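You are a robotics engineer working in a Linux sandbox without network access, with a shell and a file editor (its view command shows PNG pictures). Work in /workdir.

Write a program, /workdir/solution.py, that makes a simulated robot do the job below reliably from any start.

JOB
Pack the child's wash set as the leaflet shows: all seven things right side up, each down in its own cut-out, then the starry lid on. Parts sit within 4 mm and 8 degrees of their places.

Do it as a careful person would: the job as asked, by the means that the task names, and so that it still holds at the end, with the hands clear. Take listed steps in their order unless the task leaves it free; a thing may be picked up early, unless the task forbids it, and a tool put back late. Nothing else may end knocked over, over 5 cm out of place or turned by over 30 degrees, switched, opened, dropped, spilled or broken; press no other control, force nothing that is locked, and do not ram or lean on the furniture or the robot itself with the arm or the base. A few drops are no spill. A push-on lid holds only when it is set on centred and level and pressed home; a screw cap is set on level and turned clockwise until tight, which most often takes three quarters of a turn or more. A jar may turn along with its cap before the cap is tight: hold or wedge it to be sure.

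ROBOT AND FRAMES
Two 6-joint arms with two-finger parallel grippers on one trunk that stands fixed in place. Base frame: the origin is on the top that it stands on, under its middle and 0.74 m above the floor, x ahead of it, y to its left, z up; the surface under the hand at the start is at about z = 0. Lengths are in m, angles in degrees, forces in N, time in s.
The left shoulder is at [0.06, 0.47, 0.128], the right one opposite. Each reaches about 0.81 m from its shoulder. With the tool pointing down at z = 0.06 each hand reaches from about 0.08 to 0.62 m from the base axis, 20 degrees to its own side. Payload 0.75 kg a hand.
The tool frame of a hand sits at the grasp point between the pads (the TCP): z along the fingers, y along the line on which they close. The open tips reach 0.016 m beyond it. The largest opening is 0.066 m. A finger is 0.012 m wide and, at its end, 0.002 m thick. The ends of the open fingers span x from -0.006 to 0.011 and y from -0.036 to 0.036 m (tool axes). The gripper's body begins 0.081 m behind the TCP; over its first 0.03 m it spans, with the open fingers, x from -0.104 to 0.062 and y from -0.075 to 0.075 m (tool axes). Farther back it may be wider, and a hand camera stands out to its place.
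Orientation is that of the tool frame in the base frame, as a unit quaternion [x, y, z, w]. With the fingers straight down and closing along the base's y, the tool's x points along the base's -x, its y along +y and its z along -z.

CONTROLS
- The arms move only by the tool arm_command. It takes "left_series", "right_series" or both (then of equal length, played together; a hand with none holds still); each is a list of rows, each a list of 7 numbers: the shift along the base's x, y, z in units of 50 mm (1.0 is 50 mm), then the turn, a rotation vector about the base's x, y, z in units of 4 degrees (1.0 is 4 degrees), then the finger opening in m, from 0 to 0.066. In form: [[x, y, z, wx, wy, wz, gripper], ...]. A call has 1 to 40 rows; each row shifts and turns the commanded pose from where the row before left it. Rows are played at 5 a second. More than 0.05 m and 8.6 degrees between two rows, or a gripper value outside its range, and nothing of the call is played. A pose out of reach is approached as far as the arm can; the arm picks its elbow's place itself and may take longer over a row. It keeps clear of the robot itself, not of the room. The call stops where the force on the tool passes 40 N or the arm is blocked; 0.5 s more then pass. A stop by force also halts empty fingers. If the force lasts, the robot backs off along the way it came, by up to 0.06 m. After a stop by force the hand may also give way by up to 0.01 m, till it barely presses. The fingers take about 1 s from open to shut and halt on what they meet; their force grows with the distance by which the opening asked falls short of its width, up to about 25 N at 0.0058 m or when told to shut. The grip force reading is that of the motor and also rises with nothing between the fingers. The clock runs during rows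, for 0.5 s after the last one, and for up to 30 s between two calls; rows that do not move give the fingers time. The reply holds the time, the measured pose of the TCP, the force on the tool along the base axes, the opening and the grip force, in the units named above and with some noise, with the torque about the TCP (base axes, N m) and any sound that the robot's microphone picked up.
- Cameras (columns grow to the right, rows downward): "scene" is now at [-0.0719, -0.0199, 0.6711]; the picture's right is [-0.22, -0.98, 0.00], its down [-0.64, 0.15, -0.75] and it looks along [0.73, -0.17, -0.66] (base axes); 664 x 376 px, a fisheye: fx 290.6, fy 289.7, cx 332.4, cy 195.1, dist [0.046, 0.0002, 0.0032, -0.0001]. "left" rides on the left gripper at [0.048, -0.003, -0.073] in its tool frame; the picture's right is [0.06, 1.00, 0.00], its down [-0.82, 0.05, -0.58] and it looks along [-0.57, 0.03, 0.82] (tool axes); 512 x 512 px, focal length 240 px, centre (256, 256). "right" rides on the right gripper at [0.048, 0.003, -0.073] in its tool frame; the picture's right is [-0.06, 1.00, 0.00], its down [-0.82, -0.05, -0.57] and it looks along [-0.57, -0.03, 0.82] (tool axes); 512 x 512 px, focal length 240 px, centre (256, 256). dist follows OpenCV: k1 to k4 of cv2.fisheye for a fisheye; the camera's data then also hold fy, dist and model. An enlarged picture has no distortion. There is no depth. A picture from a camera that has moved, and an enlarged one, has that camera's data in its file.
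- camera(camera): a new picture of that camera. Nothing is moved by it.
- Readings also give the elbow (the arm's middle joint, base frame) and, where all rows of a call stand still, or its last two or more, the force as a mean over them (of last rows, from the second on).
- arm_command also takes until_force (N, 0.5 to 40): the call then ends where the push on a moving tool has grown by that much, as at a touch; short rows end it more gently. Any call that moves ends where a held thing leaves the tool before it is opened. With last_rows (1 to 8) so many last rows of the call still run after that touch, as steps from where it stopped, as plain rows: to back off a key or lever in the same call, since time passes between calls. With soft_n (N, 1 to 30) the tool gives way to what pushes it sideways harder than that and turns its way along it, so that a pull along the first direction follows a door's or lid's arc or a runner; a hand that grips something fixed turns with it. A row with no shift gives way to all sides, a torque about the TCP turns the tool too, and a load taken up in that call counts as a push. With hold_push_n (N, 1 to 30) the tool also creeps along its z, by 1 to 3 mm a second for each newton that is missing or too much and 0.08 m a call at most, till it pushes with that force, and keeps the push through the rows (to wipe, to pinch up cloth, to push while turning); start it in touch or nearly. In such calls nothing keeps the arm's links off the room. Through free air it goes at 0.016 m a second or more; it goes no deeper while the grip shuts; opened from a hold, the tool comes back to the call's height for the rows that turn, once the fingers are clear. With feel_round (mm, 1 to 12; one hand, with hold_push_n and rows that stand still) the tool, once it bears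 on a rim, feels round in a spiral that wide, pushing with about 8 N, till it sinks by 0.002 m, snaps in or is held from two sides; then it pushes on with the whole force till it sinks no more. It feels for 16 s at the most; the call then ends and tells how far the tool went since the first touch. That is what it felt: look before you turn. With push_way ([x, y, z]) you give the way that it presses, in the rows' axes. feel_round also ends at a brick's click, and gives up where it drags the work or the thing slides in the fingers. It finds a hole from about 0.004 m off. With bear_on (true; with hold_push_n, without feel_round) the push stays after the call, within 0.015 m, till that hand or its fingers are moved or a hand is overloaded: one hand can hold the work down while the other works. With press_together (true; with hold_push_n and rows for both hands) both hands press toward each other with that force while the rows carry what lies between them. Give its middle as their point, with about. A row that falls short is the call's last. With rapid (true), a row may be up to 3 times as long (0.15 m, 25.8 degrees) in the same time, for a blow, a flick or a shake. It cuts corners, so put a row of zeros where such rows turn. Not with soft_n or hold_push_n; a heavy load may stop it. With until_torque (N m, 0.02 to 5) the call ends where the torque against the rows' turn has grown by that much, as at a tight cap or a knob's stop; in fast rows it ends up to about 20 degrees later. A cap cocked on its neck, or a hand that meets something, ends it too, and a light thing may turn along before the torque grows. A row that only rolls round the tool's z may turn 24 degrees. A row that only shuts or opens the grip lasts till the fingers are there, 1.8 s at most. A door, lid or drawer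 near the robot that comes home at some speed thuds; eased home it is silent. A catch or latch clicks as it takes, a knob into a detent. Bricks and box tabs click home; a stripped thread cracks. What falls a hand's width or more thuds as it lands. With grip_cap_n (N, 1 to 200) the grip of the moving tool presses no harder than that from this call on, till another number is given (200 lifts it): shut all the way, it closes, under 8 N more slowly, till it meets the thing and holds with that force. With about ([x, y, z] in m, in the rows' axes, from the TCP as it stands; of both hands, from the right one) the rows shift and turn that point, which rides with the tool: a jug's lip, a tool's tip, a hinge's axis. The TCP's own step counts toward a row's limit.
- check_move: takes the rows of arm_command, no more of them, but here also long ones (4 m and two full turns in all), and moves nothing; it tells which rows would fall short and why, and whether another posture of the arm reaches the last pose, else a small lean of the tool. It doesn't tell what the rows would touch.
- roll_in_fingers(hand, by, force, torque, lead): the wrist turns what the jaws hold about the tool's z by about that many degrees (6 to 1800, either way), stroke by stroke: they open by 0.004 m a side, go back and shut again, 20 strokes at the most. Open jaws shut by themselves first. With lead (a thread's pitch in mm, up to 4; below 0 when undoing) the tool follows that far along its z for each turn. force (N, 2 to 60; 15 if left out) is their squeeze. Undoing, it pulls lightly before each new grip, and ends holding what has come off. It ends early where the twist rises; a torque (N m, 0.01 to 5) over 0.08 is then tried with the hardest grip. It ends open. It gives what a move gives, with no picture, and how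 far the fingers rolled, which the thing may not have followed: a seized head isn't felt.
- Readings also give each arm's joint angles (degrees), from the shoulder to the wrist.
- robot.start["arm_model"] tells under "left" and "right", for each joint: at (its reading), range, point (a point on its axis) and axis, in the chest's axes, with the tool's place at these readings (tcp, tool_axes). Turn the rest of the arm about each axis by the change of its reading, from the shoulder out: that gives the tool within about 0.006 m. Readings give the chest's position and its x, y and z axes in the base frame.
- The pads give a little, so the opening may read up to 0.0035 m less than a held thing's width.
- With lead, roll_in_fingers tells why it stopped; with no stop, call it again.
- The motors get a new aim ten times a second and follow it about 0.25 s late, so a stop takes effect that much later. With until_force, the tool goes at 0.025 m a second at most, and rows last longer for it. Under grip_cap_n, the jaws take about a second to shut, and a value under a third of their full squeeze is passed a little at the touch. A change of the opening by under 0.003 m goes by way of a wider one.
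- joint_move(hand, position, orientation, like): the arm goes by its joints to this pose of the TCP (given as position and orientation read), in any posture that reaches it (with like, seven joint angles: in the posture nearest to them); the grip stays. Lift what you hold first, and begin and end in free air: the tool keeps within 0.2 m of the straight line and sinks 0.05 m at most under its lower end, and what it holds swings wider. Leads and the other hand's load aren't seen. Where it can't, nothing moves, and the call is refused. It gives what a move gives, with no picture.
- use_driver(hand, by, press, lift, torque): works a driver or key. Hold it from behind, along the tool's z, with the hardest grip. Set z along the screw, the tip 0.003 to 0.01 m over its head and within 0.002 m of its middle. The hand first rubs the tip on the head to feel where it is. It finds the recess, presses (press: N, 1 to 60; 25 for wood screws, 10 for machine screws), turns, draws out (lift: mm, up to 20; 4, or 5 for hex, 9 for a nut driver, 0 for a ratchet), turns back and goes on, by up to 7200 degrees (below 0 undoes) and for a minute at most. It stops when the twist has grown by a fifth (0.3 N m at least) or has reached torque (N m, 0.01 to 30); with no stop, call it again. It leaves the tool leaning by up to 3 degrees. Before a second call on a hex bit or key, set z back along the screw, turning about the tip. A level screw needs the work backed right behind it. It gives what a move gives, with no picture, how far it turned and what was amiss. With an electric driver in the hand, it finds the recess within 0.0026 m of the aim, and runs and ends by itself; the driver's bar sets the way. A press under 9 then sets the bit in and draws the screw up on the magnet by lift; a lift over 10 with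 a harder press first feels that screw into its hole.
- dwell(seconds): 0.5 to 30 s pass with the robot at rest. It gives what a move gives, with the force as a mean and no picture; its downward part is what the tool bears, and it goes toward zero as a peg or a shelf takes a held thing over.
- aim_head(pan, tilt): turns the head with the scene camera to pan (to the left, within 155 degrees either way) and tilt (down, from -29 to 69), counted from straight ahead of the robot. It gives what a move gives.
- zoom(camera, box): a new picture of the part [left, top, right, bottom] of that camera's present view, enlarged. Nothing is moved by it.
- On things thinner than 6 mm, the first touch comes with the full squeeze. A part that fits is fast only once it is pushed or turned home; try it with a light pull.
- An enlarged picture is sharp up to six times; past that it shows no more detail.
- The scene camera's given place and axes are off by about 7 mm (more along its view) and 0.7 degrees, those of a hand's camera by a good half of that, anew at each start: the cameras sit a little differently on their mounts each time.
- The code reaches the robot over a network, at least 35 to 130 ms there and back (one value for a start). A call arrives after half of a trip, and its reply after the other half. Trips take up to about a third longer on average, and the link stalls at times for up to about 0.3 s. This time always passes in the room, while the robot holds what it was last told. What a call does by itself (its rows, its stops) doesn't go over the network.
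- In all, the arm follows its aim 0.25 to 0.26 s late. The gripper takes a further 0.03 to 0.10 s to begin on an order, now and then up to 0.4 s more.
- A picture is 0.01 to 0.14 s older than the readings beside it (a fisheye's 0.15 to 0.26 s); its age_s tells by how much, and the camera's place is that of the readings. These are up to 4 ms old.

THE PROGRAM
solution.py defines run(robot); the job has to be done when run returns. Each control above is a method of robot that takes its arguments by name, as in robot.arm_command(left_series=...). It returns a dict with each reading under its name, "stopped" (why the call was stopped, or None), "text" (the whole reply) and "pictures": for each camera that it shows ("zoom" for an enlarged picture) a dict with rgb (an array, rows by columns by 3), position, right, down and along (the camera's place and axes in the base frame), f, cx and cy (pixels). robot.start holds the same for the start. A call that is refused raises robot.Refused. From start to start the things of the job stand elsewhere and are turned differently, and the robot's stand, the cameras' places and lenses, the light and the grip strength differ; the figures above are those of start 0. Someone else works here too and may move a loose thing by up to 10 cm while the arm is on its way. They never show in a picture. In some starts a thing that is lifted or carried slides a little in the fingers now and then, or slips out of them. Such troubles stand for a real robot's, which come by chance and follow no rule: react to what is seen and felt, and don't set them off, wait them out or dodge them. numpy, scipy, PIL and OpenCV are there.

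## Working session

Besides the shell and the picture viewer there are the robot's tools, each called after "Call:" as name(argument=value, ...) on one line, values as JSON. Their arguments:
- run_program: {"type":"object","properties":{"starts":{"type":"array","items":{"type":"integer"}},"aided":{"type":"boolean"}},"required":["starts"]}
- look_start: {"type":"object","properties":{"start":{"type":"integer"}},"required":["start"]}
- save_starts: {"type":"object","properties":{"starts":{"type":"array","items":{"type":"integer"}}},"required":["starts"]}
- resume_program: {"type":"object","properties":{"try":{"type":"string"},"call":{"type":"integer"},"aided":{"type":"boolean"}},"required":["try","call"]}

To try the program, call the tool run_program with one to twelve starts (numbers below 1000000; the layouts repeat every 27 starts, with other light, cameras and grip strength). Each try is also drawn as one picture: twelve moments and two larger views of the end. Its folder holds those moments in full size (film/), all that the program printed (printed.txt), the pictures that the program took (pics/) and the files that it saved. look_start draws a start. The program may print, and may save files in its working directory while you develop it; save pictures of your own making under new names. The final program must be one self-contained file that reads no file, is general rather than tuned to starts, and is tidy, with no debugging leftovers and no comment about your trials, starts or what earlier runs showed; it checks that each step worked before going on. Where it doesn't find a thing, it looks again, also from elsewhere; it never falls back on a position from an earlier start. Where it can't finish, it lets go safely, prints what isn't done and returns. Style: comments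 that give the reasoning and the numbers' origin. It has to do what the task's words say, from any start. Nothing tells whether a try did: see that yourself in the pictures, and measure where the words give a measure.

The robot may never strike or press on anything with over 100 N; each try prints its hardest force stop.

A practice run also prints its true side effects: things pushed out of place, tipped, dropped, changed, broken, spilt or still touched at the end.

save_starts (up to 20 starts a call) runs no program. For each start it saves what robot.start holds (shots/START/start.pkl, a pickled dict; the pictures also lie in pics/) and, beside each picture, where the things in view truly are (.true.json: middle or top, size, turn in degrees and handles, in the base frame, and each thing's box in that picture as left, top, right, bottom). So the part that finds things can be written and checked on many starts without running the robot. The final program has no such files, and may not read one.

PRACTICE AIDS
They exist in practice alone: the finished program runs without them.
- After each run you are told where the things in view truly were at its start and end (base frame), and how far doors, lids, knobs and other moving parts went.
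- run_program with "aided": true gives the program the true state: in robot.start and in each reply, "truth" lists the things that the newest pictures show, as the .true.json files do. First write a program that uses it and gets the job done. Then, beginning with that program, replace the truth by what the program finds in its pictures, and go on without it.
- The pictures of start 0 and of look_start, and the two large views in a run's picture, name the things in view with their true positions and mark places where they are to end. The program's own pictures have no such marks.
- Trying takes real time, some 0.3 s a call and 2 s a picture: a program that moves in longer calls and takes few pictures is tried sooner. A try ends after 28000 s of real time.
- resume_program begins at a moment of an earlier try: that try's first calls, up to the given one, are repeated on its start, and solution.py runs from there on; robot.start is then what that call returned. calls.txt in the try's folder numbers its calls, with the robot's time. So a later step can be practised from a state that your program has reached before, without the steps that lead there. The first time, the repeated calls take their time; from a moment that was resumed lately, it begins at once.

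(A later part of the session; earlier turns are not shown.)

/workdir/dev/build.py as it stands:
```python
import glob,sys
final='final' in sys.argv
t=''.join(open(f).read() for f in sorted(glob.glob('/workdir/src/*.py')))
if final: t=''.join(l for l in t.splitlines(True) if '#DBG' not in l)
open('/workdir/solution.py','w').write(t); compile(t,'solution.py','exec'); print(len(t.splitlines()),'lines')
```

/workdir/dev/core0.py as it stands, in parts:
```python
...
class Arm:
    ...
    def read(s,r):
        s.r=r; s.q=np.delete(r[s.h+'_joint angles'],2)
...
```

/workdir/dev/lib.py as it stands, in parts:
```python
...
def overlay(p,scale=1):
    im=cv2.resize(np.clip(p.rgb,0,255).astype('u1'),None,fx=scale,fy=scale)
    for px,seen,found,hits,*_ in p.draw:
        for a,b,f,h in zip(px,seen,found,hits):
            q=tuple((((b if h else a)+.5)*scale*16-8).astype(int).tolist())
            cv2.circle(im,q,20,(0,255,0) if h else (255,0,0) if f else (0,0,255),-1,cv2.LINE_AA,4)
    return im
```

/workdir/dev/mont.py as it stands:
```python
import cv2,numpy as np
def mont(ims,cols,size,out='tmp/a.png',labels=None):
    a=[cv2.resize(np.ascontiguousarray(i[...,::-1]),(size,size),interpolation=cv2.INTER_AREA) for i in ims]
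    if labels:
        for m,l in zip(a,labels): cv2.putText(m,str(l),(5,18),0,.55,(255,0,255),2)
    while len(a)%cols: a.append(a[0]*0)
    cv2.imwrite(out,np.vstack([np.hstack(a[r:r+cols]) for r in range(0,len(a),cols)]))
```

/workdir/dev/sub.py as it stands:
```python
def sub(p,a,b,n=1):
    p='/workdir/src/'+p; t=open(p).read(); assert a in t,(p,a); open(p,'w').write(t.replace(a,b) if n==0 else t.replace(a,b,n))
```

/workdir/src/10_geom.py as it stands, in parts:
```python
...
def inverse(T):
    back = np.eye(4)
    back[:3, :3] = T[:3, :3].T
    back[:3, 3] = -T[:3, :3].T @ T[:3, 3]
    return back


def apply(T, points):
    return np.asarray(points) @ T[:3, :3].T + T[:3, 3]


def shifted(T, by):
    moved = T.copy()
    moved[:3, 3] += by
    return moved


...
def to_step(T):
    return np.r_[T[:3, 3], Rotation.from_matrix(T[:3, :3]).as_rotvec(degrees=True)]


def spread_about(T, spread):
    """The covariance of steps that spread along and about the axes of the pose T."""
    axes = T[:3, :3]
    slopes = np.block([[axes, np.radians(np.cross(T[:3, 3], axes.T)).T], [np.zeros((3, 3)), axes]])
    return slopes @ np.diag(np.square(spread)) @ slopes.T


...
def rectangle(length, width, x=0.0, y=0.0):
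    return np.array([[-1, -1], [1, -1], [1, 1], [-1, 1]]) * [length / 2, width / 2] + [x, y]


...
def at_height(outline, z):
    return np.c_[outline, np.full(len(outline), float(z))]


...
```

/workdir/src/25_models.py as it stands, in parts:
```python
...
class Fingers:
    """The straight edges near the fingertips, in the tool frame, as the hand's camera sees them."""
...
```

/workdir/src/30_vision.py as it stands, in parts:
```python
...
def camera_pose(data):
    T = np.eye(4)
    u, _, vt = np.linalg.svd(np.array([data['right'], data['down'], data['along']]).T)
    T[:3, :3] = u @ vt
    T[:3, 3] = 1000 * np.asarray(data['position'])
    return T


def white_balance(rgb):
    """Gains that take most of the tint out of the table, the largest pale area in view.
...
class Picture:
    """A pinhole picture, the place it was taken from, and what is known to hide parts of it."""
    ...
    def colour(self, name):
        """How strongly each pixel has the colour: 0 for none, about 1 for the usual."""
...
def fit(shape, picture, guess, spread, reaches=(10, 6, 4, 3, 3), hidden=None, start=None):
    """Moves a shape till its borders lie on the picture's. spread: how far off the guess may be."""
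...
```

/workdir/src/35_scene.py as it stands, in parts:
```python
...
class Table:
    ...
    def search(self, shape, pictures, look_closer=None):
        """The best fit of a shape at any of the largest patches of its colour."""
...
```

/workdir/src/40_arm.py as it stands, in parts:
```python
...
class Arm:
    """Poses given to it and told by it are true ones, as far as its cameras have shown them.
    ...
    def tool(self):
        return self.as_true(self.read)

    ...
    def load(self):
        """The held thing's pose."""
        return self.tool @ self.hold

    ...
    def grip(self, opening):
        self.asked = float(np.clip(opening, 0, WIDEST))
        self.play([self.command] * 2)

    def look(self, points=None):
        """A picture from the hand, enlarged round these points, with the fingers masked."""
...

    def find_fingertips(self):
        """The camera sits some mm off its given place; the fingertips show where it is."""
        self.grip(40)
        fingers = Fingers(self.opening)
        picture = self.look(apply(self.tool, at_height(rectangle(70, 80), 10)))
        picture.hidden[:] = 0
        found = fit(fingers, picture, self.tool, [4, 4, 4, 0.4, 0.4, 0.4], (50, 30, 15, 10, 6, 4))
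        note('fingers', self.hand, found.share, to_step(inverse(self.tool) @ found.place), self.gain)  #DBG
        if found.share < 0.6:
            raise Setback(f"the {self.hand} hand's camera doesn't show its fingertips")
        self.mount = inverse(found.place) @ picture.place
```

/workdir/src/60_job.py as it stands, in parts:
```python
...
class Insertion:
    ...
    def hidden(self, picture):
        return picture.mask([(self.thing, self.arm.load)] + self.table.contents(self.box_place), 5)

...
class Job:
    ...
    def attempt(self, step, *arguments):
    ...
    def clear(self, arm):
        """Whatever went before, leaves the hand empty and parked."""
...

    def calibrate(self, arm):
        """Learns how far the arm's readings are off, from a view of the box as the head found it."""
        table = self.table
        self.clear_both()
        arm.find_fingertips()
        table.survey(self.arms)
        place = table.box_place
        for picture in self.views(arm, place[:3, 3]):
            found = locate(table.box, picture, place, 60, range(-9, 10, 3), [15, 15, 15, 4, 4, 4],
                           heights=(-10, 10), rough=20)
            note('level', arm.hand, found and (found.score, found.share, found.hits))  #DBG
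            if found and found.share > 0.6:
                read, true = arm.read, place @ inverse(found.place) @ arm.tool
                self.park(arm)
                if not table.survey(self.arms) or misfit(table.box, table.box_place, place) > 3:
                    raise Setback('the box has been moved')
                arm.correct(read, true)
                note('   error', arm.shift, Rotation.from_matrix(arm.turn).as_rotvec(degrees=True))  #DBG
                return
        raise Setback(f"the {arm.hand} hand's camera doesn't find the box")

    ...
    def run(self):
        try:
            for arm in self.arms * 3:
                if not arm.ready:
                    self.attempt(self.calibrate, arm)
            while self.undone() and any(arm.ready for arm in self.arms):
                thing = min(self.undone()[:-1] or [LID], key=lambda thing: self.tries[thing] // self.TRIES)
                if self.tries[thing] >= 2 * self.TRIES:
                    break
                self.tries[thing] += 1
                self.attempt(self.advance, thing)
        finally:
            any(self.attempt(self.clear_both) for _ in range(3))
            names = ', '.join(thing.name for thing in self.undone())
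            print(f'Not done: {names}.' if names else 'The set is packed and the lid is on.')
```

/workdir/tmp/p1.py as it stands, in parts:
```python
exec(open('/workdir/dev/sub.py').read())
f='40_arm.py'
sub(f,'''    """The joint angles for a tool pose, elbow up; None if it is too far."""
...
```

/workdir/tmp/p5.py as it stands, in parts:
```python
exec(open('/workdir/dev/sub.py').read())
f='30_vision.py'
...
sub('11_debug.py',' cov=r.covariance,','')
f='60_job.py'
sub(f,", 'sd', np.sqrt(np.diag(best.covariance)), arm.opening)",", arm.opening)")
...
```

```bash
cd /workdir; python3 - <<'E'
from PIL import Image
ims=[Image.open('runs/029_start76/pics/'+n).convert('RGB').resize((600,600)) for n in ('007_zoom.png','020_zoom.png','000_right.png')]
o=Image.new('RGB',(1800,600))
for i,im in enumerate(ims): o.paste(im,(600*i,0))
o.save('tmp/a.png')
E
cat runs/029_start76/pics/020_zoom.json; cat dev/lib.py; grep -h "fingers " runs/02[2-8]_start*/log.txt | awk '{print $4}' | sort -n | tr '\n' ' '
```

```text
{"position": [0.2497, -0.4176, 0.3757], "right": [0.0617, 0.9981, -0.0022], "down": [0.8184, -0.0494, 0.5725], "along": [0.5713, -0.0371, -0.8199], "f": 470.5, "cx": 260.9, "cy": 339.4, "age_s": 0.029}import glob,pickle,sys,time
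for f in sorted(glob.glob('/workdir/src/[1-8]*.py')): exec(compile(open(f).read(),f,'exec'))
np.set_printoptions(precision=2,suppress=True,linewidth=200)
sys.path.insert(0,'/workdir/dev')
from mont import mont
def overlay(p,scale=1):
    im=cv2.resize(np.clip(p.rgb,0,255).astype('u1'),None,fx=scale,fy=scale)
    for px,seen,found,hits,*_ in p.draw:
        for a,b,f,h in zip(px,seen,found,hits):
            q=tuple((((b if h else a)+.5)*scale*16-8).astype(int).tolist())
            cv2.circle(im,q,20,(0,255,0) if h else (255,0,0) if f else (0,0,255),-1,cv2.LINE_AA,4)
    return im
fingers fingers fingers fingers fingers 0.91 0.94 0.94 0.95 0.95 0.96 0.96 0.96 0.96 0.96 0.96 0.96 0.96 0.96 0.97 0.97 0.97 0.97 0.97 0.97 0.97 0.97 0.97 0.97 0.97 0.97 0.97 0.98 0.98 0.98 0.98 0.98 0.98 0.99 0.99 0.99 0.99 0.99 0.99 0.99 0.99 0.99 1.00 1.00 1.00 1.00 1.00 1.00 1.00 1.00 1.00 1.00 1.00 1.00 1.00 1.00 1.00 1.00 1.00 1.00 1.00 1.00 1.00 1.00 1.00 1.00 1.00 1.00 1.00 1.00 1.00 1.00 1.00 1.00 1.00 1.00 1.00 1.00 
```

View /workdir/tmp/a.png

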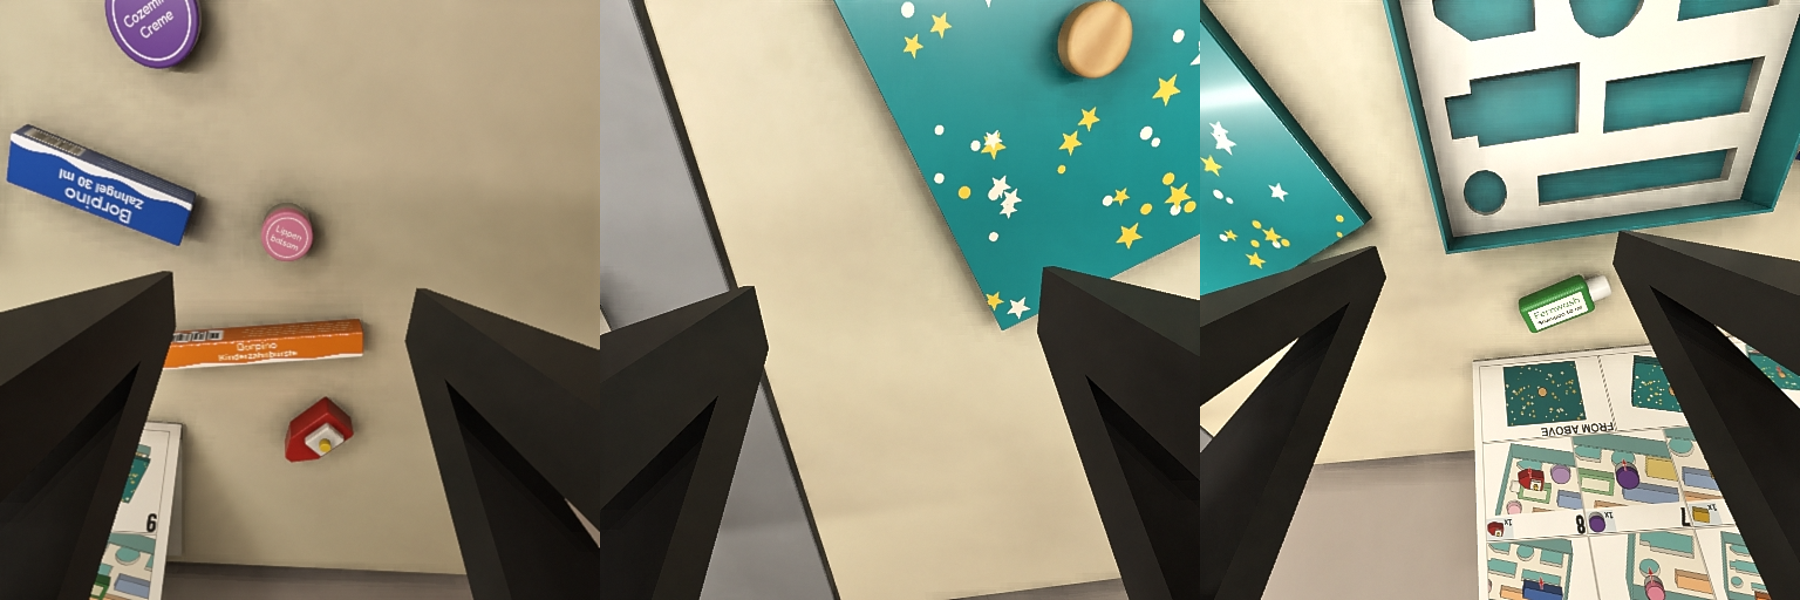

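Call:
save_starts(starts=[76])

```text
shots/76: start.pkl, pics/000_scene.true.json, pics/000_right.true.json, pics/000_left.true.json
```

```bash
cd /workdir; cat > tmp/g9.py <<'E'
exec(open('dev/lib.py').read())
import json
from PIL import Image
def data(f):
    d=json.load(open(f+'.json')); d['rgb']=np.array(Image.open(f+'.png').convert('RGB')); return d
st=pickle.load(open('shots/76/start.pkl','rb'))
class R: start=st
a=Arm(R,'right'); d=data('runs/029_start76/pics/020_zoom')
cam=camera_pose(d); tool=cam@inverse(a.mount)
ims=[]
for reaches in [(50,),(50,30),(50,30,15),(50,30,15,10,6,4)]:
    p=Picture(d,cam,white_balance(d['rgb'])); p.draw=[]
    f=fit(Fingers(40),p,tool,[4,4,4,.4,.4,.4],reaches)
    print(reaches,f.share,to_step(inverse(tool)@f.place))
    im=overlay(p); 
    ims.append(im)
ims[2]=cv2.cvtColor((p.colour('dark')*255).astype('u1'),cv2.COLOR_GRAY2RGB)
Image.fromarray(np.hstack(ims)).save('tmp/a.png')
E
python3 tmp/g9.py
```

```text
(50,) 0.2807017543859649 [ 4.87  1.93 -3.17 -0.09 -0.01  0.21]
(50, 30) 0.4298245614035088 [ 4.95  1.99 -3.48 -0.15 -0.04  0.31]
(50, 30, 15) 0.4298245614035088 [ 5.1   1.91 -4.2  -0.11 -0.08  0.31]
(50, 30, 15, 10, 6, 4) 0.4298245614035088 [ 4.77  1.88 -3.8   0.16 -0.12 -0.05]
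```

View /workdir/tmp/a.png

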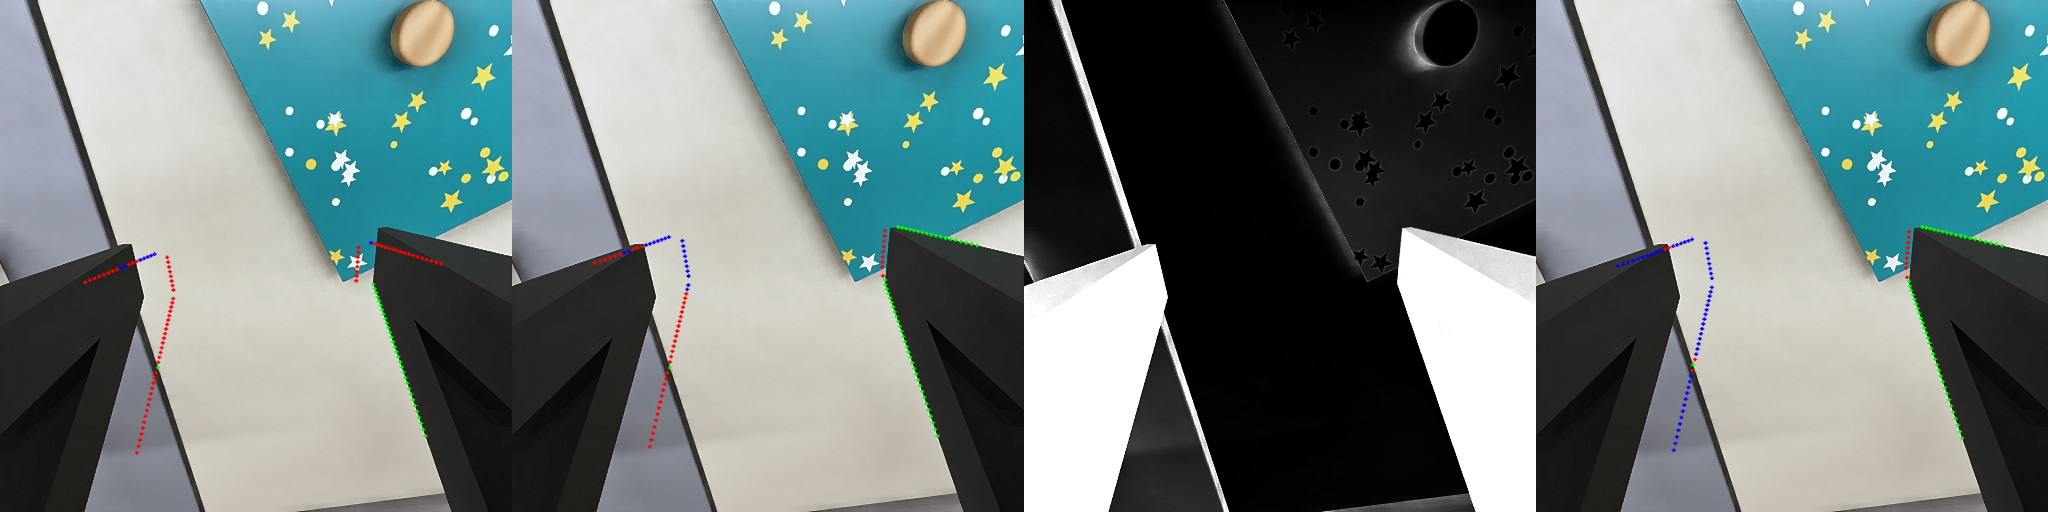

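```bash
cd /workdir; cat >> tmp/g9.py <<'E'
print()
for dz in (-12,-6,0,6,12):
  for dy in (-6,0,6):
    p=Picture(d,cam,white_balance(d['rgb']))
    s=shifted(tool,cam[:3,2]*dz+cam[:3,0]*dy)
    f=fit(Fingers(40),p,tool,[4,4,4,.4,.4,.4],(50,30,15,10,6,4),start=s)
    print(dz,dy,round(f.share,2),to_step(inverse(tool)@f.place),(f.place-tool)[:3,3]@cam[:3,:3])
E
python3 tmp/g9.py | tail -15; grep -h -E " fingers (left|right)" runs/0[12]*_start*/log.txt | python3 -c "
import sys,re,numpy as np
v=np.array([[float(x) for x in re.search(r'\[(.*?)\]',l).group(1).split()] for l in sys.stdin]); v=np.unique(v.round(0),axis=0)
np.set_printoptions(precision=2,suppress=True)
ax=np.array([[0,1,0],[-.82,0,-.57],[-.57,0,.82]]); c=v[:,:3]@ax.T
print(len(v),c.mean(0),c.std(0),c.min(0),c.max(0))"
```

```text
-12 -6 0.96 [ 10.35  -0.81 -18.55  -0.03  -0.14  -0.57] [ -1.41   2.26 -21.09]
-12 0 0.54 [ 6.97  1.22 -8.54  0.17 -0.44  0.92] [  0.82  -0.83 -11.03]
-12 6 0.43 [ 4.03  2.21 -1.93  0.17 -0.08 -0.07] [ 1.98 -2.28 -3.96]
-6 -6 0.96 [ 10.35  -0.81 -18.55  -0.03  -0.14  -0.57] [ -1.41   2.26 -21.09]
-6 0 0.54 [ 6.87  1.15 -8.58  0.22 -0.33  0.61] [  0.75  -0.73 -11.  ]
-6 6 0.43 [ 4.04  2.21 -1.97  0.18 -0.08 -0.07] [ 1.97 -2.27 -4.01]
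0 -6 0.96 [ 10.35  -0.81 -18.56  -0.03  -0.15  -0.57] [ -1.41   2.26 -21.09]
0 0 0.43 [ 4.77  1.88 -3.8   0.16 -0.12 -0.05] [ 1.61 -1.79 -5.91]
0 6 0.43 [ 3.69  2.36 -1.07  0.17 -0.08 -0.07] [ 2.15 -2.51 -3.08]
6 -6 0.96 [ 10.35  -0.81 -18.56  -0.03  -0.15  -0.57] [ -1.41   2.26 -21.09]
6 0 0.43 [ 4.76  1.88 -3.79  0.16 -0.12 -0.05] [ 1.61 -1.79 -5.9 ]
6 6 0.43 [ 3.5   2.45 -0.57  0.18 -0.08 -0.08] [ 2.25 -2.64 -2.56]
12 -6 0.96 [ 10.35  -0.81 -18.56  -0.03  -0.14  -0.57] [ -1.41   2.26 -21.09]
12 0 0.43 [ 4.41  2.04 -2.91  0.17 -0.11 -0.06] [ 1.78 -2.02 -4.99]
12 6 0.43 [ 3.46  2.47 -0.49  0.18 -0.08 -0.08] [ 2.27 -2.66 -2.47]
113 [-0.3   0.   -2.06] [2.37 2.33 4.83] [ -7.    -6.63 -16.61] [9.   6.38 6.95]
```

```bash
cd /workdir; python3 - <<'E'
exec(open('/workdir/dev/sub.py').read())
sub('40_arm.py', '''    def find_fingertips(self):
        """The camera sits some mm off its given place; the fingertips show where it is."""
        self.grip(40)
        fingers = Fingers(self.opening)
        picture = self.look(apply(self.tool, at_height(rectangle(70, 80), 10)))
        picture.hidden[:] = 0
        found = fit(fingers, picture, self.tool, [4, 4, 4, 0.4, 0.4, 0.4], (50, 30, 15, 10, 6, 4))
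''', '''    def find_fingertips(self, opening):
        """The fingertips show where the camera sits: some 4 mm off its given place, more along its view.

        A fit from too far off catches only one finger, so fits set out from all round.
        """
        self.grip(opening)
        picture = self.look(apply(self.tool, at_height(rectangle(70, opening + 40), 10)))
        picture.hidden[:] = 0
        spread = spread_about(shifted(self.mount, -self.mount[:3, 3]), [4, 4, 8, 0.4, 0.4, 0.4])
        starts = [shifted(self.tool, picture.place[:3, :3] @ by)
                  for by in product((0, -7, 7), (0, -7, 7), (0, -12, 12, -24, 24))]
        found = max((fit(Fingers(self.opening), picture, self.tool, spread, (50, 30, 15, 10, 6, 4), start=start)
                     for start in starts), key=lambda found: found.hits - found.misses)
''')
sub('60_job.py', '''    def calibrate(self, arm):''', '''    def calibrate(self, arm, opening):''')
sub('60_job.py', '''        arm.find_fingertips()''', '''        arm.find_fingertips(opening)''')
sub('60_job.py', '''            for arm in self.arms * 3:
                if not arm.ready:
                    self.attempt(self.calibrate, arm)
''', '''            for opening, arm in product((40, 28, 52), self.arms):     # each with other things behind the tips
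                if not arm.ready:
                    self.attempt(self.calibrate, arm, opening)
''')
E
python3 dev/build.py; grep -h -E "error \[" runs/0[12]*_start*/log.txt | python3 -c "
import sys,re,numpy as np
v=np.array([[float(x) for g in re.findall(r'\[(.*?)\]',l) for x in g.split()] for l in sys.stdin]); v=np.unique(v.round(0),axis=0)
np.set_printoptions(precision=1,suppress=True)
print('arm',len(v),v.mean(0),v.std(0),v.min(0),v.max(0),np.sort(np.linalg.norm(v[:,3:],axis=1))[-8:],np.sort(np.linalg.norm(v[:,:3],axis=1))[-8:])"
grep -h -E "correction \[" runs/0[12]*_start*/log.txt | python3 -c "
import sys,re,numpy as np
v=np.array([[float(x) for x in re.search(r'correction \[(.*?)\]',l).group(1).split()] for l in sys.stdin]); v=np.unique(v.round(1),axis=0)
np.set_printoptions(precision=1,suppress=True)
print('head',len(v),v.mean(0),v.std(0),v.min(0),v.max(0))"; grep -h " level " runs/02*_start*/log.txt | awk '{print $5}' | sort -n | head -12 | tr '\n' ' '; cat dev/runlib.py; cat shots/76/pics/000_right.json; ls shots | wc -l
```

```text
2248 lines
arm 138 [-0.6 -0.3  0.7  0.4  0.  -0.1] [6.5 8.1 2.  1.7 1.8 2. ] [-18. -25.  -6.  -4.  -4.  -4.] [19. 18.  5.  4.  4.  4.] [4.7 4.7 5.  5.1 5.4 5.8 6.4 6.4] [18.7 18.7 19.3 19.9 20.1 20.2 21.  27. ]
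head 83 [ 1.8 -2.9 -1.  -0.2 -0.1  0.1] [5.6 6.9 6.3 0.4 0.4 0.3] [ -9.2 -20.5 -15.4  -1.2  -2.5  -0.5] [35.4 11.3  9.3  0.8  0.7  1.8]
0.69 0.71 0.71 0.77 0.78 0.78 0.79 0.79 0.79 0.79 0.79 0.79 exec(open('/workdir/dev/lib.py').read())
import json,os
from PIL import Image
class Run:
    def __init__(s,name):
        s.dir="/workdir/runs/"+name
        d=pickle.load(open(s.dir+'/fits.pkl','rb')); s.fits,s.moves=d[:2]; s.locates=d[2] if len(d)>2 else []
        s.files=[f for f in sorted(glob.glob(s.dir+'/pics/*.png'),key=lambda f:int(os.path.basename(f).split('_')[0])) if not os.path.basename(f).startswith('000_')]
    def data(s,i):
        f=s.files[i]; j=json.load(open(f[:-4]+'.json')); j['rgb']=np.array(Image.open(f).convert('RGB')); return j
    def picture(s,rec):
        j=s.data(rec['index']); p=Picture(j,rec['place'],rec['gain']); p.draw=[]
        p.hidden=cv2.imdecode(rec['hidden'],0); return p
    def shape(s,rec):
        n=rec['name']
        if n=='box': return Box({t:o for t,o in CUT_OUTS.items() if t.name in rec['cuts']})
        if n=='fingers': return Fingers(40)
        return [t for t in THINGS+[LID] if t.name==n][0]
    def show(s,i,scale=1,hid=False):
        recs=[r for r in s.fits if r['index']==i]
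        if not recs: return s.data(i)['rgb']
        p=s.picture(recs[0]); last={}
        for r in recs:
            if r['name'] not in last or r['share']>last[r['name']]['share']: last[r['name']]=r
        p.draw=[r['draw'] for r in last.values()]
        if hid: p.rgb[cv2.imdecode(recs[-1]['hidden'],0)>0]*=0.6
        return overlay(p,scale)
    def at(s,t,name=None):
        return sorted({r['index'] for r in s.fits+s.locates if abs(r['t']-t)<0.06 and (name is None or r['name']==name)})
{"position": [0.3023, -0.0373, 0.2854], "right": [0.0491, 0.9985, -0.0208], "down": [0.8248, -0.0288, 0.5647], "along": [0.5633, -0.0449, -0.825], "f": 239.9, "cx": 256.0, "cy": 256.0, "age_s": 0.037}29
```

Call:
save_starts(starts=[1000,1001,1002,1003,1004,1005,1006,1007,1008,1009,1010,1011,1012,1013,1014,1015,1016,1017,1018,1019])

```text
shots/1000: start.pkl, pics/000_scene.true.json, pics/000_right.true.json, pics/000_left.true.json
shots/1001: start.pkl, pics/000_scene.true.json, pics/000_right.true.json, pics/000_left.true.json
shots/1002: start.pkl, pics/000_scene.true.json, pics/000_right.true.json, pics/000_left.true.json
shots/1003: start.pkl, pics/000_scene.true.json, pics/000_right.true.json, pics/000_left.true.json
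shots/1004: start.pkl, pics/000_scene.true.json, pics/000_right.true.json, pics/000_left.true.json
shots/1005: start.pkl, pics/000_scene.true.json, pics/000_right.true.json, pics/000_left.true.json
shots/1006: start.pkl, pics/000_scene.true.json, pics/000_right.true.json, pics/000_left.true.json
shots/1007: start.pkl, pics/000_scene.true.json, pics/000_right.true.json, pics/000_left.true.json
shots/1008: start.pkl, pics/000_scene.true.json, pics/000_right.true.json, pics/000_left.true.json
shots/1009: start.pkl, pics/000_scene.true.json, pics/000_right.true.json, pics/000_left.true.json
shots/1010: start.pkl, pics/000_scene.true.json, pics/000_right.true.json, pics/000_left.true.json
shots/1011: start.pkl, pics/000_scene.true.json, pics/000_right.true.json, pics/000_left.true.json
shots/1012: start.pkl, pics/000_scene.true.json, pics/000_right.true.json, pics/000_left.true.json
shots/1013: start.pkl, pics/000_scene.true.json, pics/000_right.true.json, pics/000_left.true.json
shots/1014: start.pkl, pics/000_scene.true.json, pics/000_right.true.json, pics/000_left.true.json
shots/1015: start.pkl, pics/000_scene.true.json, pics/000_right.true.json, pics/000_left.true.json
shots/1016: start.pkl, pics/000_scene.true.json, pics/000_right.true.json, pics/000_left.true.json
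shots/1017: start.pkl, pics/000_scene.true.json, pics/000_right.true.json, pics/000_left.true.json
shots/1018: start.pkl, pics/000_scene.true.json, pics/000_right.true.json, pics/000_left.true.json
shots/1019: start.pkl, pics/000_scene.true.json, pics/000_right.true.json, pics/000_left.true.json
```

Call:
save_starts(starts=[1020,1021,1022,1023,1024,1025,1026,1027,1028,1029,1030,1031,1032,1033,1034,1035,1036,1037,1038,1039])

```text
shots/1020: start.pkl, pics/000_scene.true.json, pics/000_right.true.json, pics/000_left.true.json
shots/1021: start.pkl, pics/000_scene.true.json, pics/000_right.true.json, pics/000_left.true.json
shots/1022: start.pkl, pics/000_scene.true.json, pics/000_right.true.json, pics/000_left.true.json
shots/1023: start.pkl, pics/000_scene.true.json, pics/000_right.true.json, pics/000_left.true.json
shots/1024: start.pkl, pics/000_scene.true.json, pics/000_right.true.json, pics/000_left.true.json
shots/1025: start.pkl, pics/000_scene.true.json, pics/000_right.true.json, pics/000_left.true.json
shots/1026: start.pkl, pics/000_scene.true.json, pics/000_right.true.json, pics/000_left.true.json
shots/1027: start.pkl, pics/000_scene.true.json, pics/000_right.true.json, pics/000_left.true.json
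shots/1028: start.pkl, pics/000_scene.true.json, pics/000_right.true.json, pics/000_left.true.json
shots/1029: start.pkl, pics/000_scene.true.json, pics/000_right.true.json, pics/000_left.true.json
shots/1030: start.pkl, pics/000_scene.true.json, pics/000_right.true.json, pics/000_left.true.json
shots/1031: start.pkl, pics/000_scene.true.json, pics/000_right.true.json, pics/000_left.true.json
shots/1032: start.pkl, pics/000_scene.true.json, pics/000_right.true.json, pics/000_left.true.json
shots/1033: start.pkl, pics/000_scene.true.json, pics/000_right.true.json, pics/000_left.true.json
shots/1034: start.pkl, pics/000_scene.true.json, pics/000_right.true.json, pics/000_left.true.json
shots/1035: start.pkl, pics/000_scene.true.json, pics/000_right.true.json, pics/000_left.true.json
shots/1036: start.pkl, pics/000_scene.true.json, pics/000_right.true.json, pics/000_left.true.json
shots/1037: start.pkl, pics/000_scene.true.json, pics/000_right.true.json, pics/000_left.true.json
shots/1038: start.pkl, pics/000_scene.true.json, pics/000_right.true.json, pics/000_left.true.json
shots/1039: start.pkl, pics/000_scene.true.json, pics/000_right.true.json, pics/000_left.true.json
```

Call:
save_starts(starts=[1040,1041,1042,1043,1044,1045,1046,1047,1048,1049,1050,1051,1052,1053,1054,1055,1056,1057,1058,1059])

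```text
shots/1040: start.pkl, pics/000_scene.true.json, pics/000_right.true.json, pics/000_left.true.json
shots/1041: start.pkl, pics/000_scene.true.json, pics/000_right.true.json, pics/000_left.true.json
shots/1042: start.pkl, pics/000_scene.true.json, pics/000_right.true.json, pics/000_left.true.json
shots/1043: start.pkl, pics/000_scene.true.json, pics/000_right.true.json, pics/000_left.true.json
shots/1044: start.pkl, pics/000_scene.true.json, pics/000_right.true.json, pics/000_left.true.json
shots/1045: start.pkl, pics/000_scene.true.json, pics/000_right.true.json, pics/000_left.true.json
shots/1046: start.pkl, pics/000_scene.true.json, pics/000_right.true.json, pics/000_left.true.json
shots/1047: start.pkl, pics/000_scene.true.json, pics/000_right.true.json, pics/000_left.true.json
shots/1048: start.pkl, pics/000_scene.true.json, pics/000_right.true.json, pics/000_left.true.json
shots/1049: start.pkl, pics/000_scene.true.json, pics/000_right.true.json, pics/000_left.true.json
shots/1050: start.pkl, pics/000_scene.true.json, pics/000_right.true.json, pics/000_left.true.json
shots/1051: start.pkl, pics/000_scene.true.json, pics/000_right.true.json, pics/000_left.true.json
shots/1052: start.pkl, pics/000_scene.true.json, pics/000_right.true.json, pics/000_left.true.json
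shots/1053: start.pkl, pics/000_scene.true.json, pics/000_right.true.json, pics/000_left.true.json
shots/1054: start.pkl, pics/000_scene.true.json, pics/000_right.true.json, pics/000_left.true.json
shots/1055: start.pkl, pics/000_scene.true.json, pics/000_right.true.json, pics/000_left.true.json
shots/1056: start.pkl, pics/000_scene.true.json, pics/000_right.true.json, pics/000_left.true.json
shots/1057: start.pkl, pics/000_scene.true.json, pics/000_right.true.json, pics/000_left.true.json
shots/1058: start.pkl, pics/000_scene.true.json, pics/000_right.true.json, pics/000_left.true.json
shots/1059: start.pkl, pics/000_scene.true.json, pics/000_right.true.json, pics/000_left.true.json
```

Call:
save_starts(starts=[1060,1061,1062,1063,1064,1065,1066,1067,1068,1069,1070,1071,1072,1073,1074,1075,1076,1077,1078,1079])

```text
shots/1060: start.pkl, pics/000_scene.true.json, pics/000_right.true.json, pics/000_left.true.json
shots/1061: start.pkl, pics/000_scene.true.json, pics/000_right.true.json, pics/000_left.true.json
shots/1062: start.pkl, pics/000_scene.true.json, pics/000_right.true.json, pics/000_left.true.json
shots/1063: start.pkl, pics/000_scene.true.json, pics/000_right.true.json, pics/000_left.true.json
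shots/1064: start.pkl, pics/000_scene.true.json, pics/000_right.true.json, pics/000_left.true.json
shots/1065: start.pkl, pics/000_scene.true.json, pics/000_right.true.json, pics/000_left.true.json
shots/1066: start.pkl, pics/000_scene.true.json, pics/000_right.true.json, pics/000_left.true.json
shots/1067: start.pkl, pics/000_scene.true.json, pics/000_right.true.json, pics/000_left.true.json
shots/1068: start.pkl, pics/000_scene.true.json, pics/000_right.true.json, pics/000_left.true.json
shots/1069: start.pkl, pics/000_scene.true.json, pics/000_right.true.json, pics/000_left.true.json
shots/1070: start.pkl, pics/000_scene.true.json, pics/000_right.true.json, pics/000_left.true.json
shots/1071: start.pkl, pics/000_scene.true.json, pics/000_right.true.json, pics/000_left.true.json
shots/1072: start.pkl, pics/000_scene.true.json, pics/000_right.true.json, pics/000_left.true.json
shots/1073: start.pkl, pics/000_scene.true.json, pics/000_right.true.json, pics/000_left.true.json
shots/1074: start.pkl, pics/000_scene.true.json, pics/000_right.true.json, pics/000_left.true.json
shots/1075: start.pkl, pics/000_scene.true.json, pics/000_right.true.json, pics/000_left.true.json
shots/1076: start.pkl, pics/000_scene.true.json, pics/000_right.true.json, pics/000_left.true.json
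shots/1077: start.pkl, pics/000_scene.true.json, pics/000_right.true.json, pics/000_left.true.json
shots/1078: start.pkl, pics/000_scene.true.json, pics/000_right.true.json, pics/000_left.true.json
shots/1079: start.pkl, pics/000_scene.true.json, pics/000_right.true.json, pics/000_left.true.json
```

Call:
save_starts(starts=[1080,1081,1082,1083,1084,1085,1086,1087,1088,1089,1090,1091,1092,1093,1094,1095,1096,1097,1098,1099])

```text
shots/1080: start.pkl, pics/000_scene.true.json, pics/000_right.true.json, pics/000_left.true.json
shots/1081: start.pkl, pics/000_scene.true.json, pics/000_right.true.json, pics/000_left.true.json
shots/1082: start.pkl, pics/000_scene.true.json, pics/000_right.true.json, pics/000_left.true.json
shots/1083: start.pkl, pics/000_scene.true.json, pics/000_right.true.json, pics/000_left.true.json
shots/1084: start.pkl, pics/000_scene.true.json, pics/000_right.true.json, pics/000_left.true.json
shots/1085: start.pkl, pics/000_scene.true.json, pics/000_right.true.json, pics/000_left.true.json
shots/1086: start.pkl, pics/000_scene.true.json, pics/000_right.true.json, pics/000_left.true.json
shots/1087: start.pkl, pics/000_scene.true.json, pics/000_right.true.json, pics/000_left.true.json
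shots/1088: start.pkl, pics/000_scene.true.json, pics/000_right.true.json, pics/000_left.true.json
shots/1089: start.pkl, pics/000_scene.true.json, pics/000_right.true.json, pics/000_left.true.json
shots/1090: start.pkl, pics/000_scene.true.json, pics/000_right.true.json, pics/000_left.true.json
shots/1091: start.pkl, pics/000_scene.true.json, pics/000_right.true.json, pics/000_left.true.json
shots/1092: start.pkl, pics/000_scene.true.json, pics/000_right.true.json, pics/000_left.true.json
shots/1093: start.pkl, pics/000_scene.true.json, pics/000_right.true.json, pics/000_left.true.json
shots/1094: start.pkl, pics/000_scene.true.json, pics/000_right.true.json, pics/000_left.true.json
shots/1095: start.pkl, pics/000_scene.true.json, pics/000_right.true.json, pics/000_left.true.json
shots/1096: start.pkl, pics/000_scene.true.json, pics/000_right.true.json, pics/000_left.true.json
shots/1097: start.pkl, pics/000_scene.true.json, pics/000_right.true.json, pics/000_left.true.json
shots/1098: start.pkl, pics/000_scene.true.json, pics/000_right.true.json, pics/000_left.true.json
shots/1099: start.pkl, pics/000_scene.true.json, pics/000_right.true.json, pics/000_left.true.json
```

Call:
save_starts(starts=[1100,1101,1102,1103,1104,1105,1106,1107,1108,1109,1110,1111,1112,1113,1114,1115,1116,1117,1118,1119])

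```text
shots/1100: start.pkl, pics/000_scene.true.json, pics/000_right.true.json, pics/000_left.true.json
shots/1101: start.pkl, pics/000_scene.true.json, pics/000_right.true.json, pics/000_left.true.json
shots/1102: start.pkl, pics/000_scene.true.json, pics/000_right.true.json, pics/000_left.true.json
shots/1103: start.pkl, pics/000_scene.true.json, pics/000_right.true.json, pics/000_left.true.json
shots/1104: start.pkl, pics/000_scene.true.json, pics/000_right.true.json, pics/000_left.true.json
shots/1105: start.pkl, pics/000_scene.true.json, pics/000_right.true.json, pics/000_left.true.json
shots/1106: start.pkl, pics/000_scene.true.json, pics/000_right.true.json, pics/000_left.true.json
shots/1107: start.pkl, pics/000_scene.true.json, pics/000_right.true.json, pics/000_left.true.json
shots/1108: start.pkl, pics/000_scene.true.json, pics/000_right.true.json, pics/000_left.true.json
shots/1109: start.pkl, pics/000_scene.true.json, pics/000_right.true.json, pics/000_left.true.json
shots/1110: start.pkl, pics/000_scene.true.json, pics/000_right.true.json, pics/000_left.true.json
shots/1111: start.pkl, pics/000_scene.true.json, pics/000_right.true.json, pics/000_left.true.json
shots/1112: start.pkl, pics/000_scene.true.json, pics/000_right.true.json, pics/000_left.true.json
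shots/1113: start.pkl, pics/000_scene.true.json, pics/000_right.true.json, pics/000_left.true.json
shots/1114: start.pkl, pics/000_scene.true.json, pics/000_right.true.json, pics/000_left.true.json
shots/1115: start.pkl, pics/000_scene.true.json, pics/000_right.true.json, pics/000_left.true.json
shots/1116: start.pkl, pics/000_scene.true.json, pics/000_right.true.json, pics/000_left.true.json
shots/1117: start.pkl, pics/000_scene.true.json, pics/000_right.true.json, pics/000_left.true.json
shots/1118: start.pkl, pics/000_scene.true.json, pics/000_right.true.json, pics/000_left.true.json
shots/1119: start.pkl, pics/000_scene.true.json, pics/000_right.true.json, pics/000_left.true.json
```

```bash
cd /workdir; cat > tmp/s1.py <<'E'
exec(open('dev/lib.py').read())
import os
out=[]
for s in sorted(int(x) for x in os.listdir('shots')):
    if s<27: continue
    st=pickle.load(open(f'shots/{s}/start.pkl','rb'))
    class R: start=st
    row=[s]
    for h in('left','right'):
        a=Arm(R,h); d=st['pictures'][h]; g=white_balance(d['rgb']); p=Picture(d,a.tool@a.mount,g)
        spread = spread_about(shifted(a.mount, -a.mount[:3, 3]), [4, 4, 8, 0.4, 0.4, 0.4])
        f=max((fit(Fingers(a.opening),p,a.tool,spread,(25,15,8,5,3,3),start=shifted(a.tool,p.place[:3,:3]@by)) for by in product((0,-7,7),(0,),(0,-12,12,-24))),key=lambda f:f.hits-f.misses)
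        FITS.clear()
        row+=[f.share,*((f.place-a.tool)[:3,3]@p.place[:3,:3]),g[0],g[2],np.percentile(d['rgb'].max(2),75),(d['rgb'].min(2)>250).mean(),d['f']]
    d=st['pictures']['scene']; g=white_balance(d['rgb']); row+=[g[0],g[2],np.percentile(d['rgb'].max(2),75),(d['rgb'].min(2)>250).mean(),d['f'],*(1000*np.array(d['position']))]
    out.append(row)
out=np.array(out); np.save('tmp/s1.npy',out)
names=[h+n for h in 'LR' for n in ('share','x','y','z','gr','gb','bright','sat','f')]+['Sgr','Sgb','Sbright','Ssat','Sf','Sx','Sy','Sz']
for i,n in enumerate(names,1):
    o=np.argsort(out[:,i]); print('%-8s mean %.2f sd %.2f'%(n,out[:,i].mean(),out[:,i].std()),'lo',[(int(out[k,0]),round(float(out[k,i]),2)) for k in o[:3]],'hi',[(int(out[k,0]),round(float(out[k,i]),2)) for k in o[-3:]])
E
time python3 tmp/s1.py
```

```text
Lshare   mean 0.95 sd 0.05 lo [(1107, 0.75), (1026, 0.81), (1054, 0.82)] hi [(1100, 1.0), (1112, 1.0), (1119, 1.0)]
Lx       mean 0.12 sd 2.64 lo [(1006, -7.74), (1033, -7.36), (1082, -6.6)] hi [(1058, 4.4), (1104, 4.48), (1022, 7.08)]
Ly       mean -0.74 sd 2.50 lo [(1033, -6.56), (1023, -6.25), (1038, -5.89)] hi [(1048, 4.17), (1107, 4.73), (1065, 5.35)]
Lz       mean 0.07 sd 4.81 lo [(1093, -13.17), (1080, -10.07), (1033, -9.84)] hi [(1102, 10.06), (1047, 11.51), (1011, 11.83)]
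Lgr      mean 0.94 sd 0.02 lo [(1096, 0.88), (1049, 0.89), (1073, 0.89)] hi [(1089, 0.99), (1065, 1.0), (1071, 1.01)]
Lgb      mean 1.14 sd 0.03 lo [(1071, 1.03), (1089, 1.07), (48, 1.08)] hi [(1119, 1.21), (1011, 1.21), (1096, 1.23)]
Lbright  mean 181.76 sd 21.51 lo [(1076, 121.0), (1038, 128.0), (1115, 139.0)] hi [(1023, 229.0), (1081, 236.0), (1084, 245.0)]
Lsat     mean 0.00 sd 0.00 lo [(48, 0.0), (76, 0.0), (1000, 0.0)] hi [(1071, 0.01), (1081, 0.01), (1023, 0.01)]
Lf       mean 239.90 sd 0.00 lo [(48, 239.9), (76, 239.9), (1000, 239.9)] hi [(1117, 239.9), (1118, 239.9), (1119, 239.9)]
Rshare   mean 0.91 sd 0.07 lo [(1107, 0.67), (1096, 0.71), (1026, 0.75)] hi [(1099, 1.0), (1104, 1.0), (1118, 1.0)]
Rx       mean -0.16 sd 2.43 lo [(1019, -6.53), (1111, -5.47), (1083, -4.78)] hi [(1112, 5.78), (1114, 5.84), (1115, 7.03)]
Ry       mean -0.10 sd 2.47 lo [(1082, -8.47), (1013, -5.11), (1066, -4.73)] hi [(1077, 4.42), (1090, 5.14), (1118, 6.45)]
Rz       mean -1.27 sd 5.49 lo [(76, -20.98), (1000, -14.5), (1040, -12.26)] hi [(1116, 9.91), (1006, 9.96), (1111, 10.09)]
Rgr      mean 0.96 sd 0.02 lo [(1073, 0.9), (1056, 0.9), (1015, 0.91)] hi [(1081, 1.01), (1065, 1.02), (1113, 1.02)]
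Rgb      mean 1.11 sd 0.04 lo [(1013, 1.04), (1023, 1.04), (1004, 1.04)] hi [(1036, 1.18), (1096, 1.19), (1049, 1.21)]
Rbright  mean 195.00 sd 23.24 lo [(1039, 135.0), (1038, 142.0), (1073, 149.0)] hi [(1084, 253.0), (1014, 254.0), (1104, 254.0)]
Rsat     mean 0.00 sd 0.00 lo [(48, 0.0), (1000, 0.0), (1003, 0.0)] hi [(1023, 0.01), (1081, 0.03), (1104, 0.04)]
Rf       mean 239.90 sd 0.00 lo [(48, 239.9), (76, 239.9), (1000, 239.9)] hi [(1117, 239.9), (1118, 239.9), (1119, 239.9)]
Sgr      mean 0.96 sd 0.03 lo [(1015, 0.88), (1042, 0.88), (1039, 0.89)] hi [(1065, 1.02), (1109, 1.03), (48, 1.03)]
Sgb      mean 1.09 sd 0.03 lo [(1109, 1.03), (1004, 1.03), (1071, 1.03)] hi [(1110, 1.16), (1075, 1.17), (1015, 1.18)]
Sbright  mean 190.00 sd 20.52 lo [(1038, 131.0), (1035, 147.0), (1073, 147.0)] hi [(1079, 244.0), (1065, 245.0), (1097, 250.0)]
Ssat     mean 0.00 sd 0.01 lo [(76, 0.0), (1000, 0.0), (1001, 0.0)] hi [(1097, 0.02), (1017, 0.04), (1065, 0.13)]
Sf       mean 290.60 sd 0.00 lo [(48, 290.6), (76, 290.6), (1000, 290.6)] hi [(1117, 290.6), (1118, 290.6), (1119, 290.6)]
Sx       mean -87.30 sd 11.46 lo [(1117, -106.4), (1102, -104.8), (1025, -104.7)] hi [(1042, -69.2), (1053, -68.8), (1114, -68.3)]
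Sy       mean -4.79 sd 14.91 lo [(1052, -33.6), (1038, -31.5), (1079, -30.5)] hi [(1007, 21.2), (1082, 23.8), (1006, 30.9)]
Sz       mean 650.39 sd 13.03 lo [(1018, 634.5), (1015, 634.5), (1051, 634.5)] hi [(1084, 674.9), (1042, 676.9), (1057, 677.3)]
real	2m7.815s
user	2m3.056s
sys	0m0.751s
```

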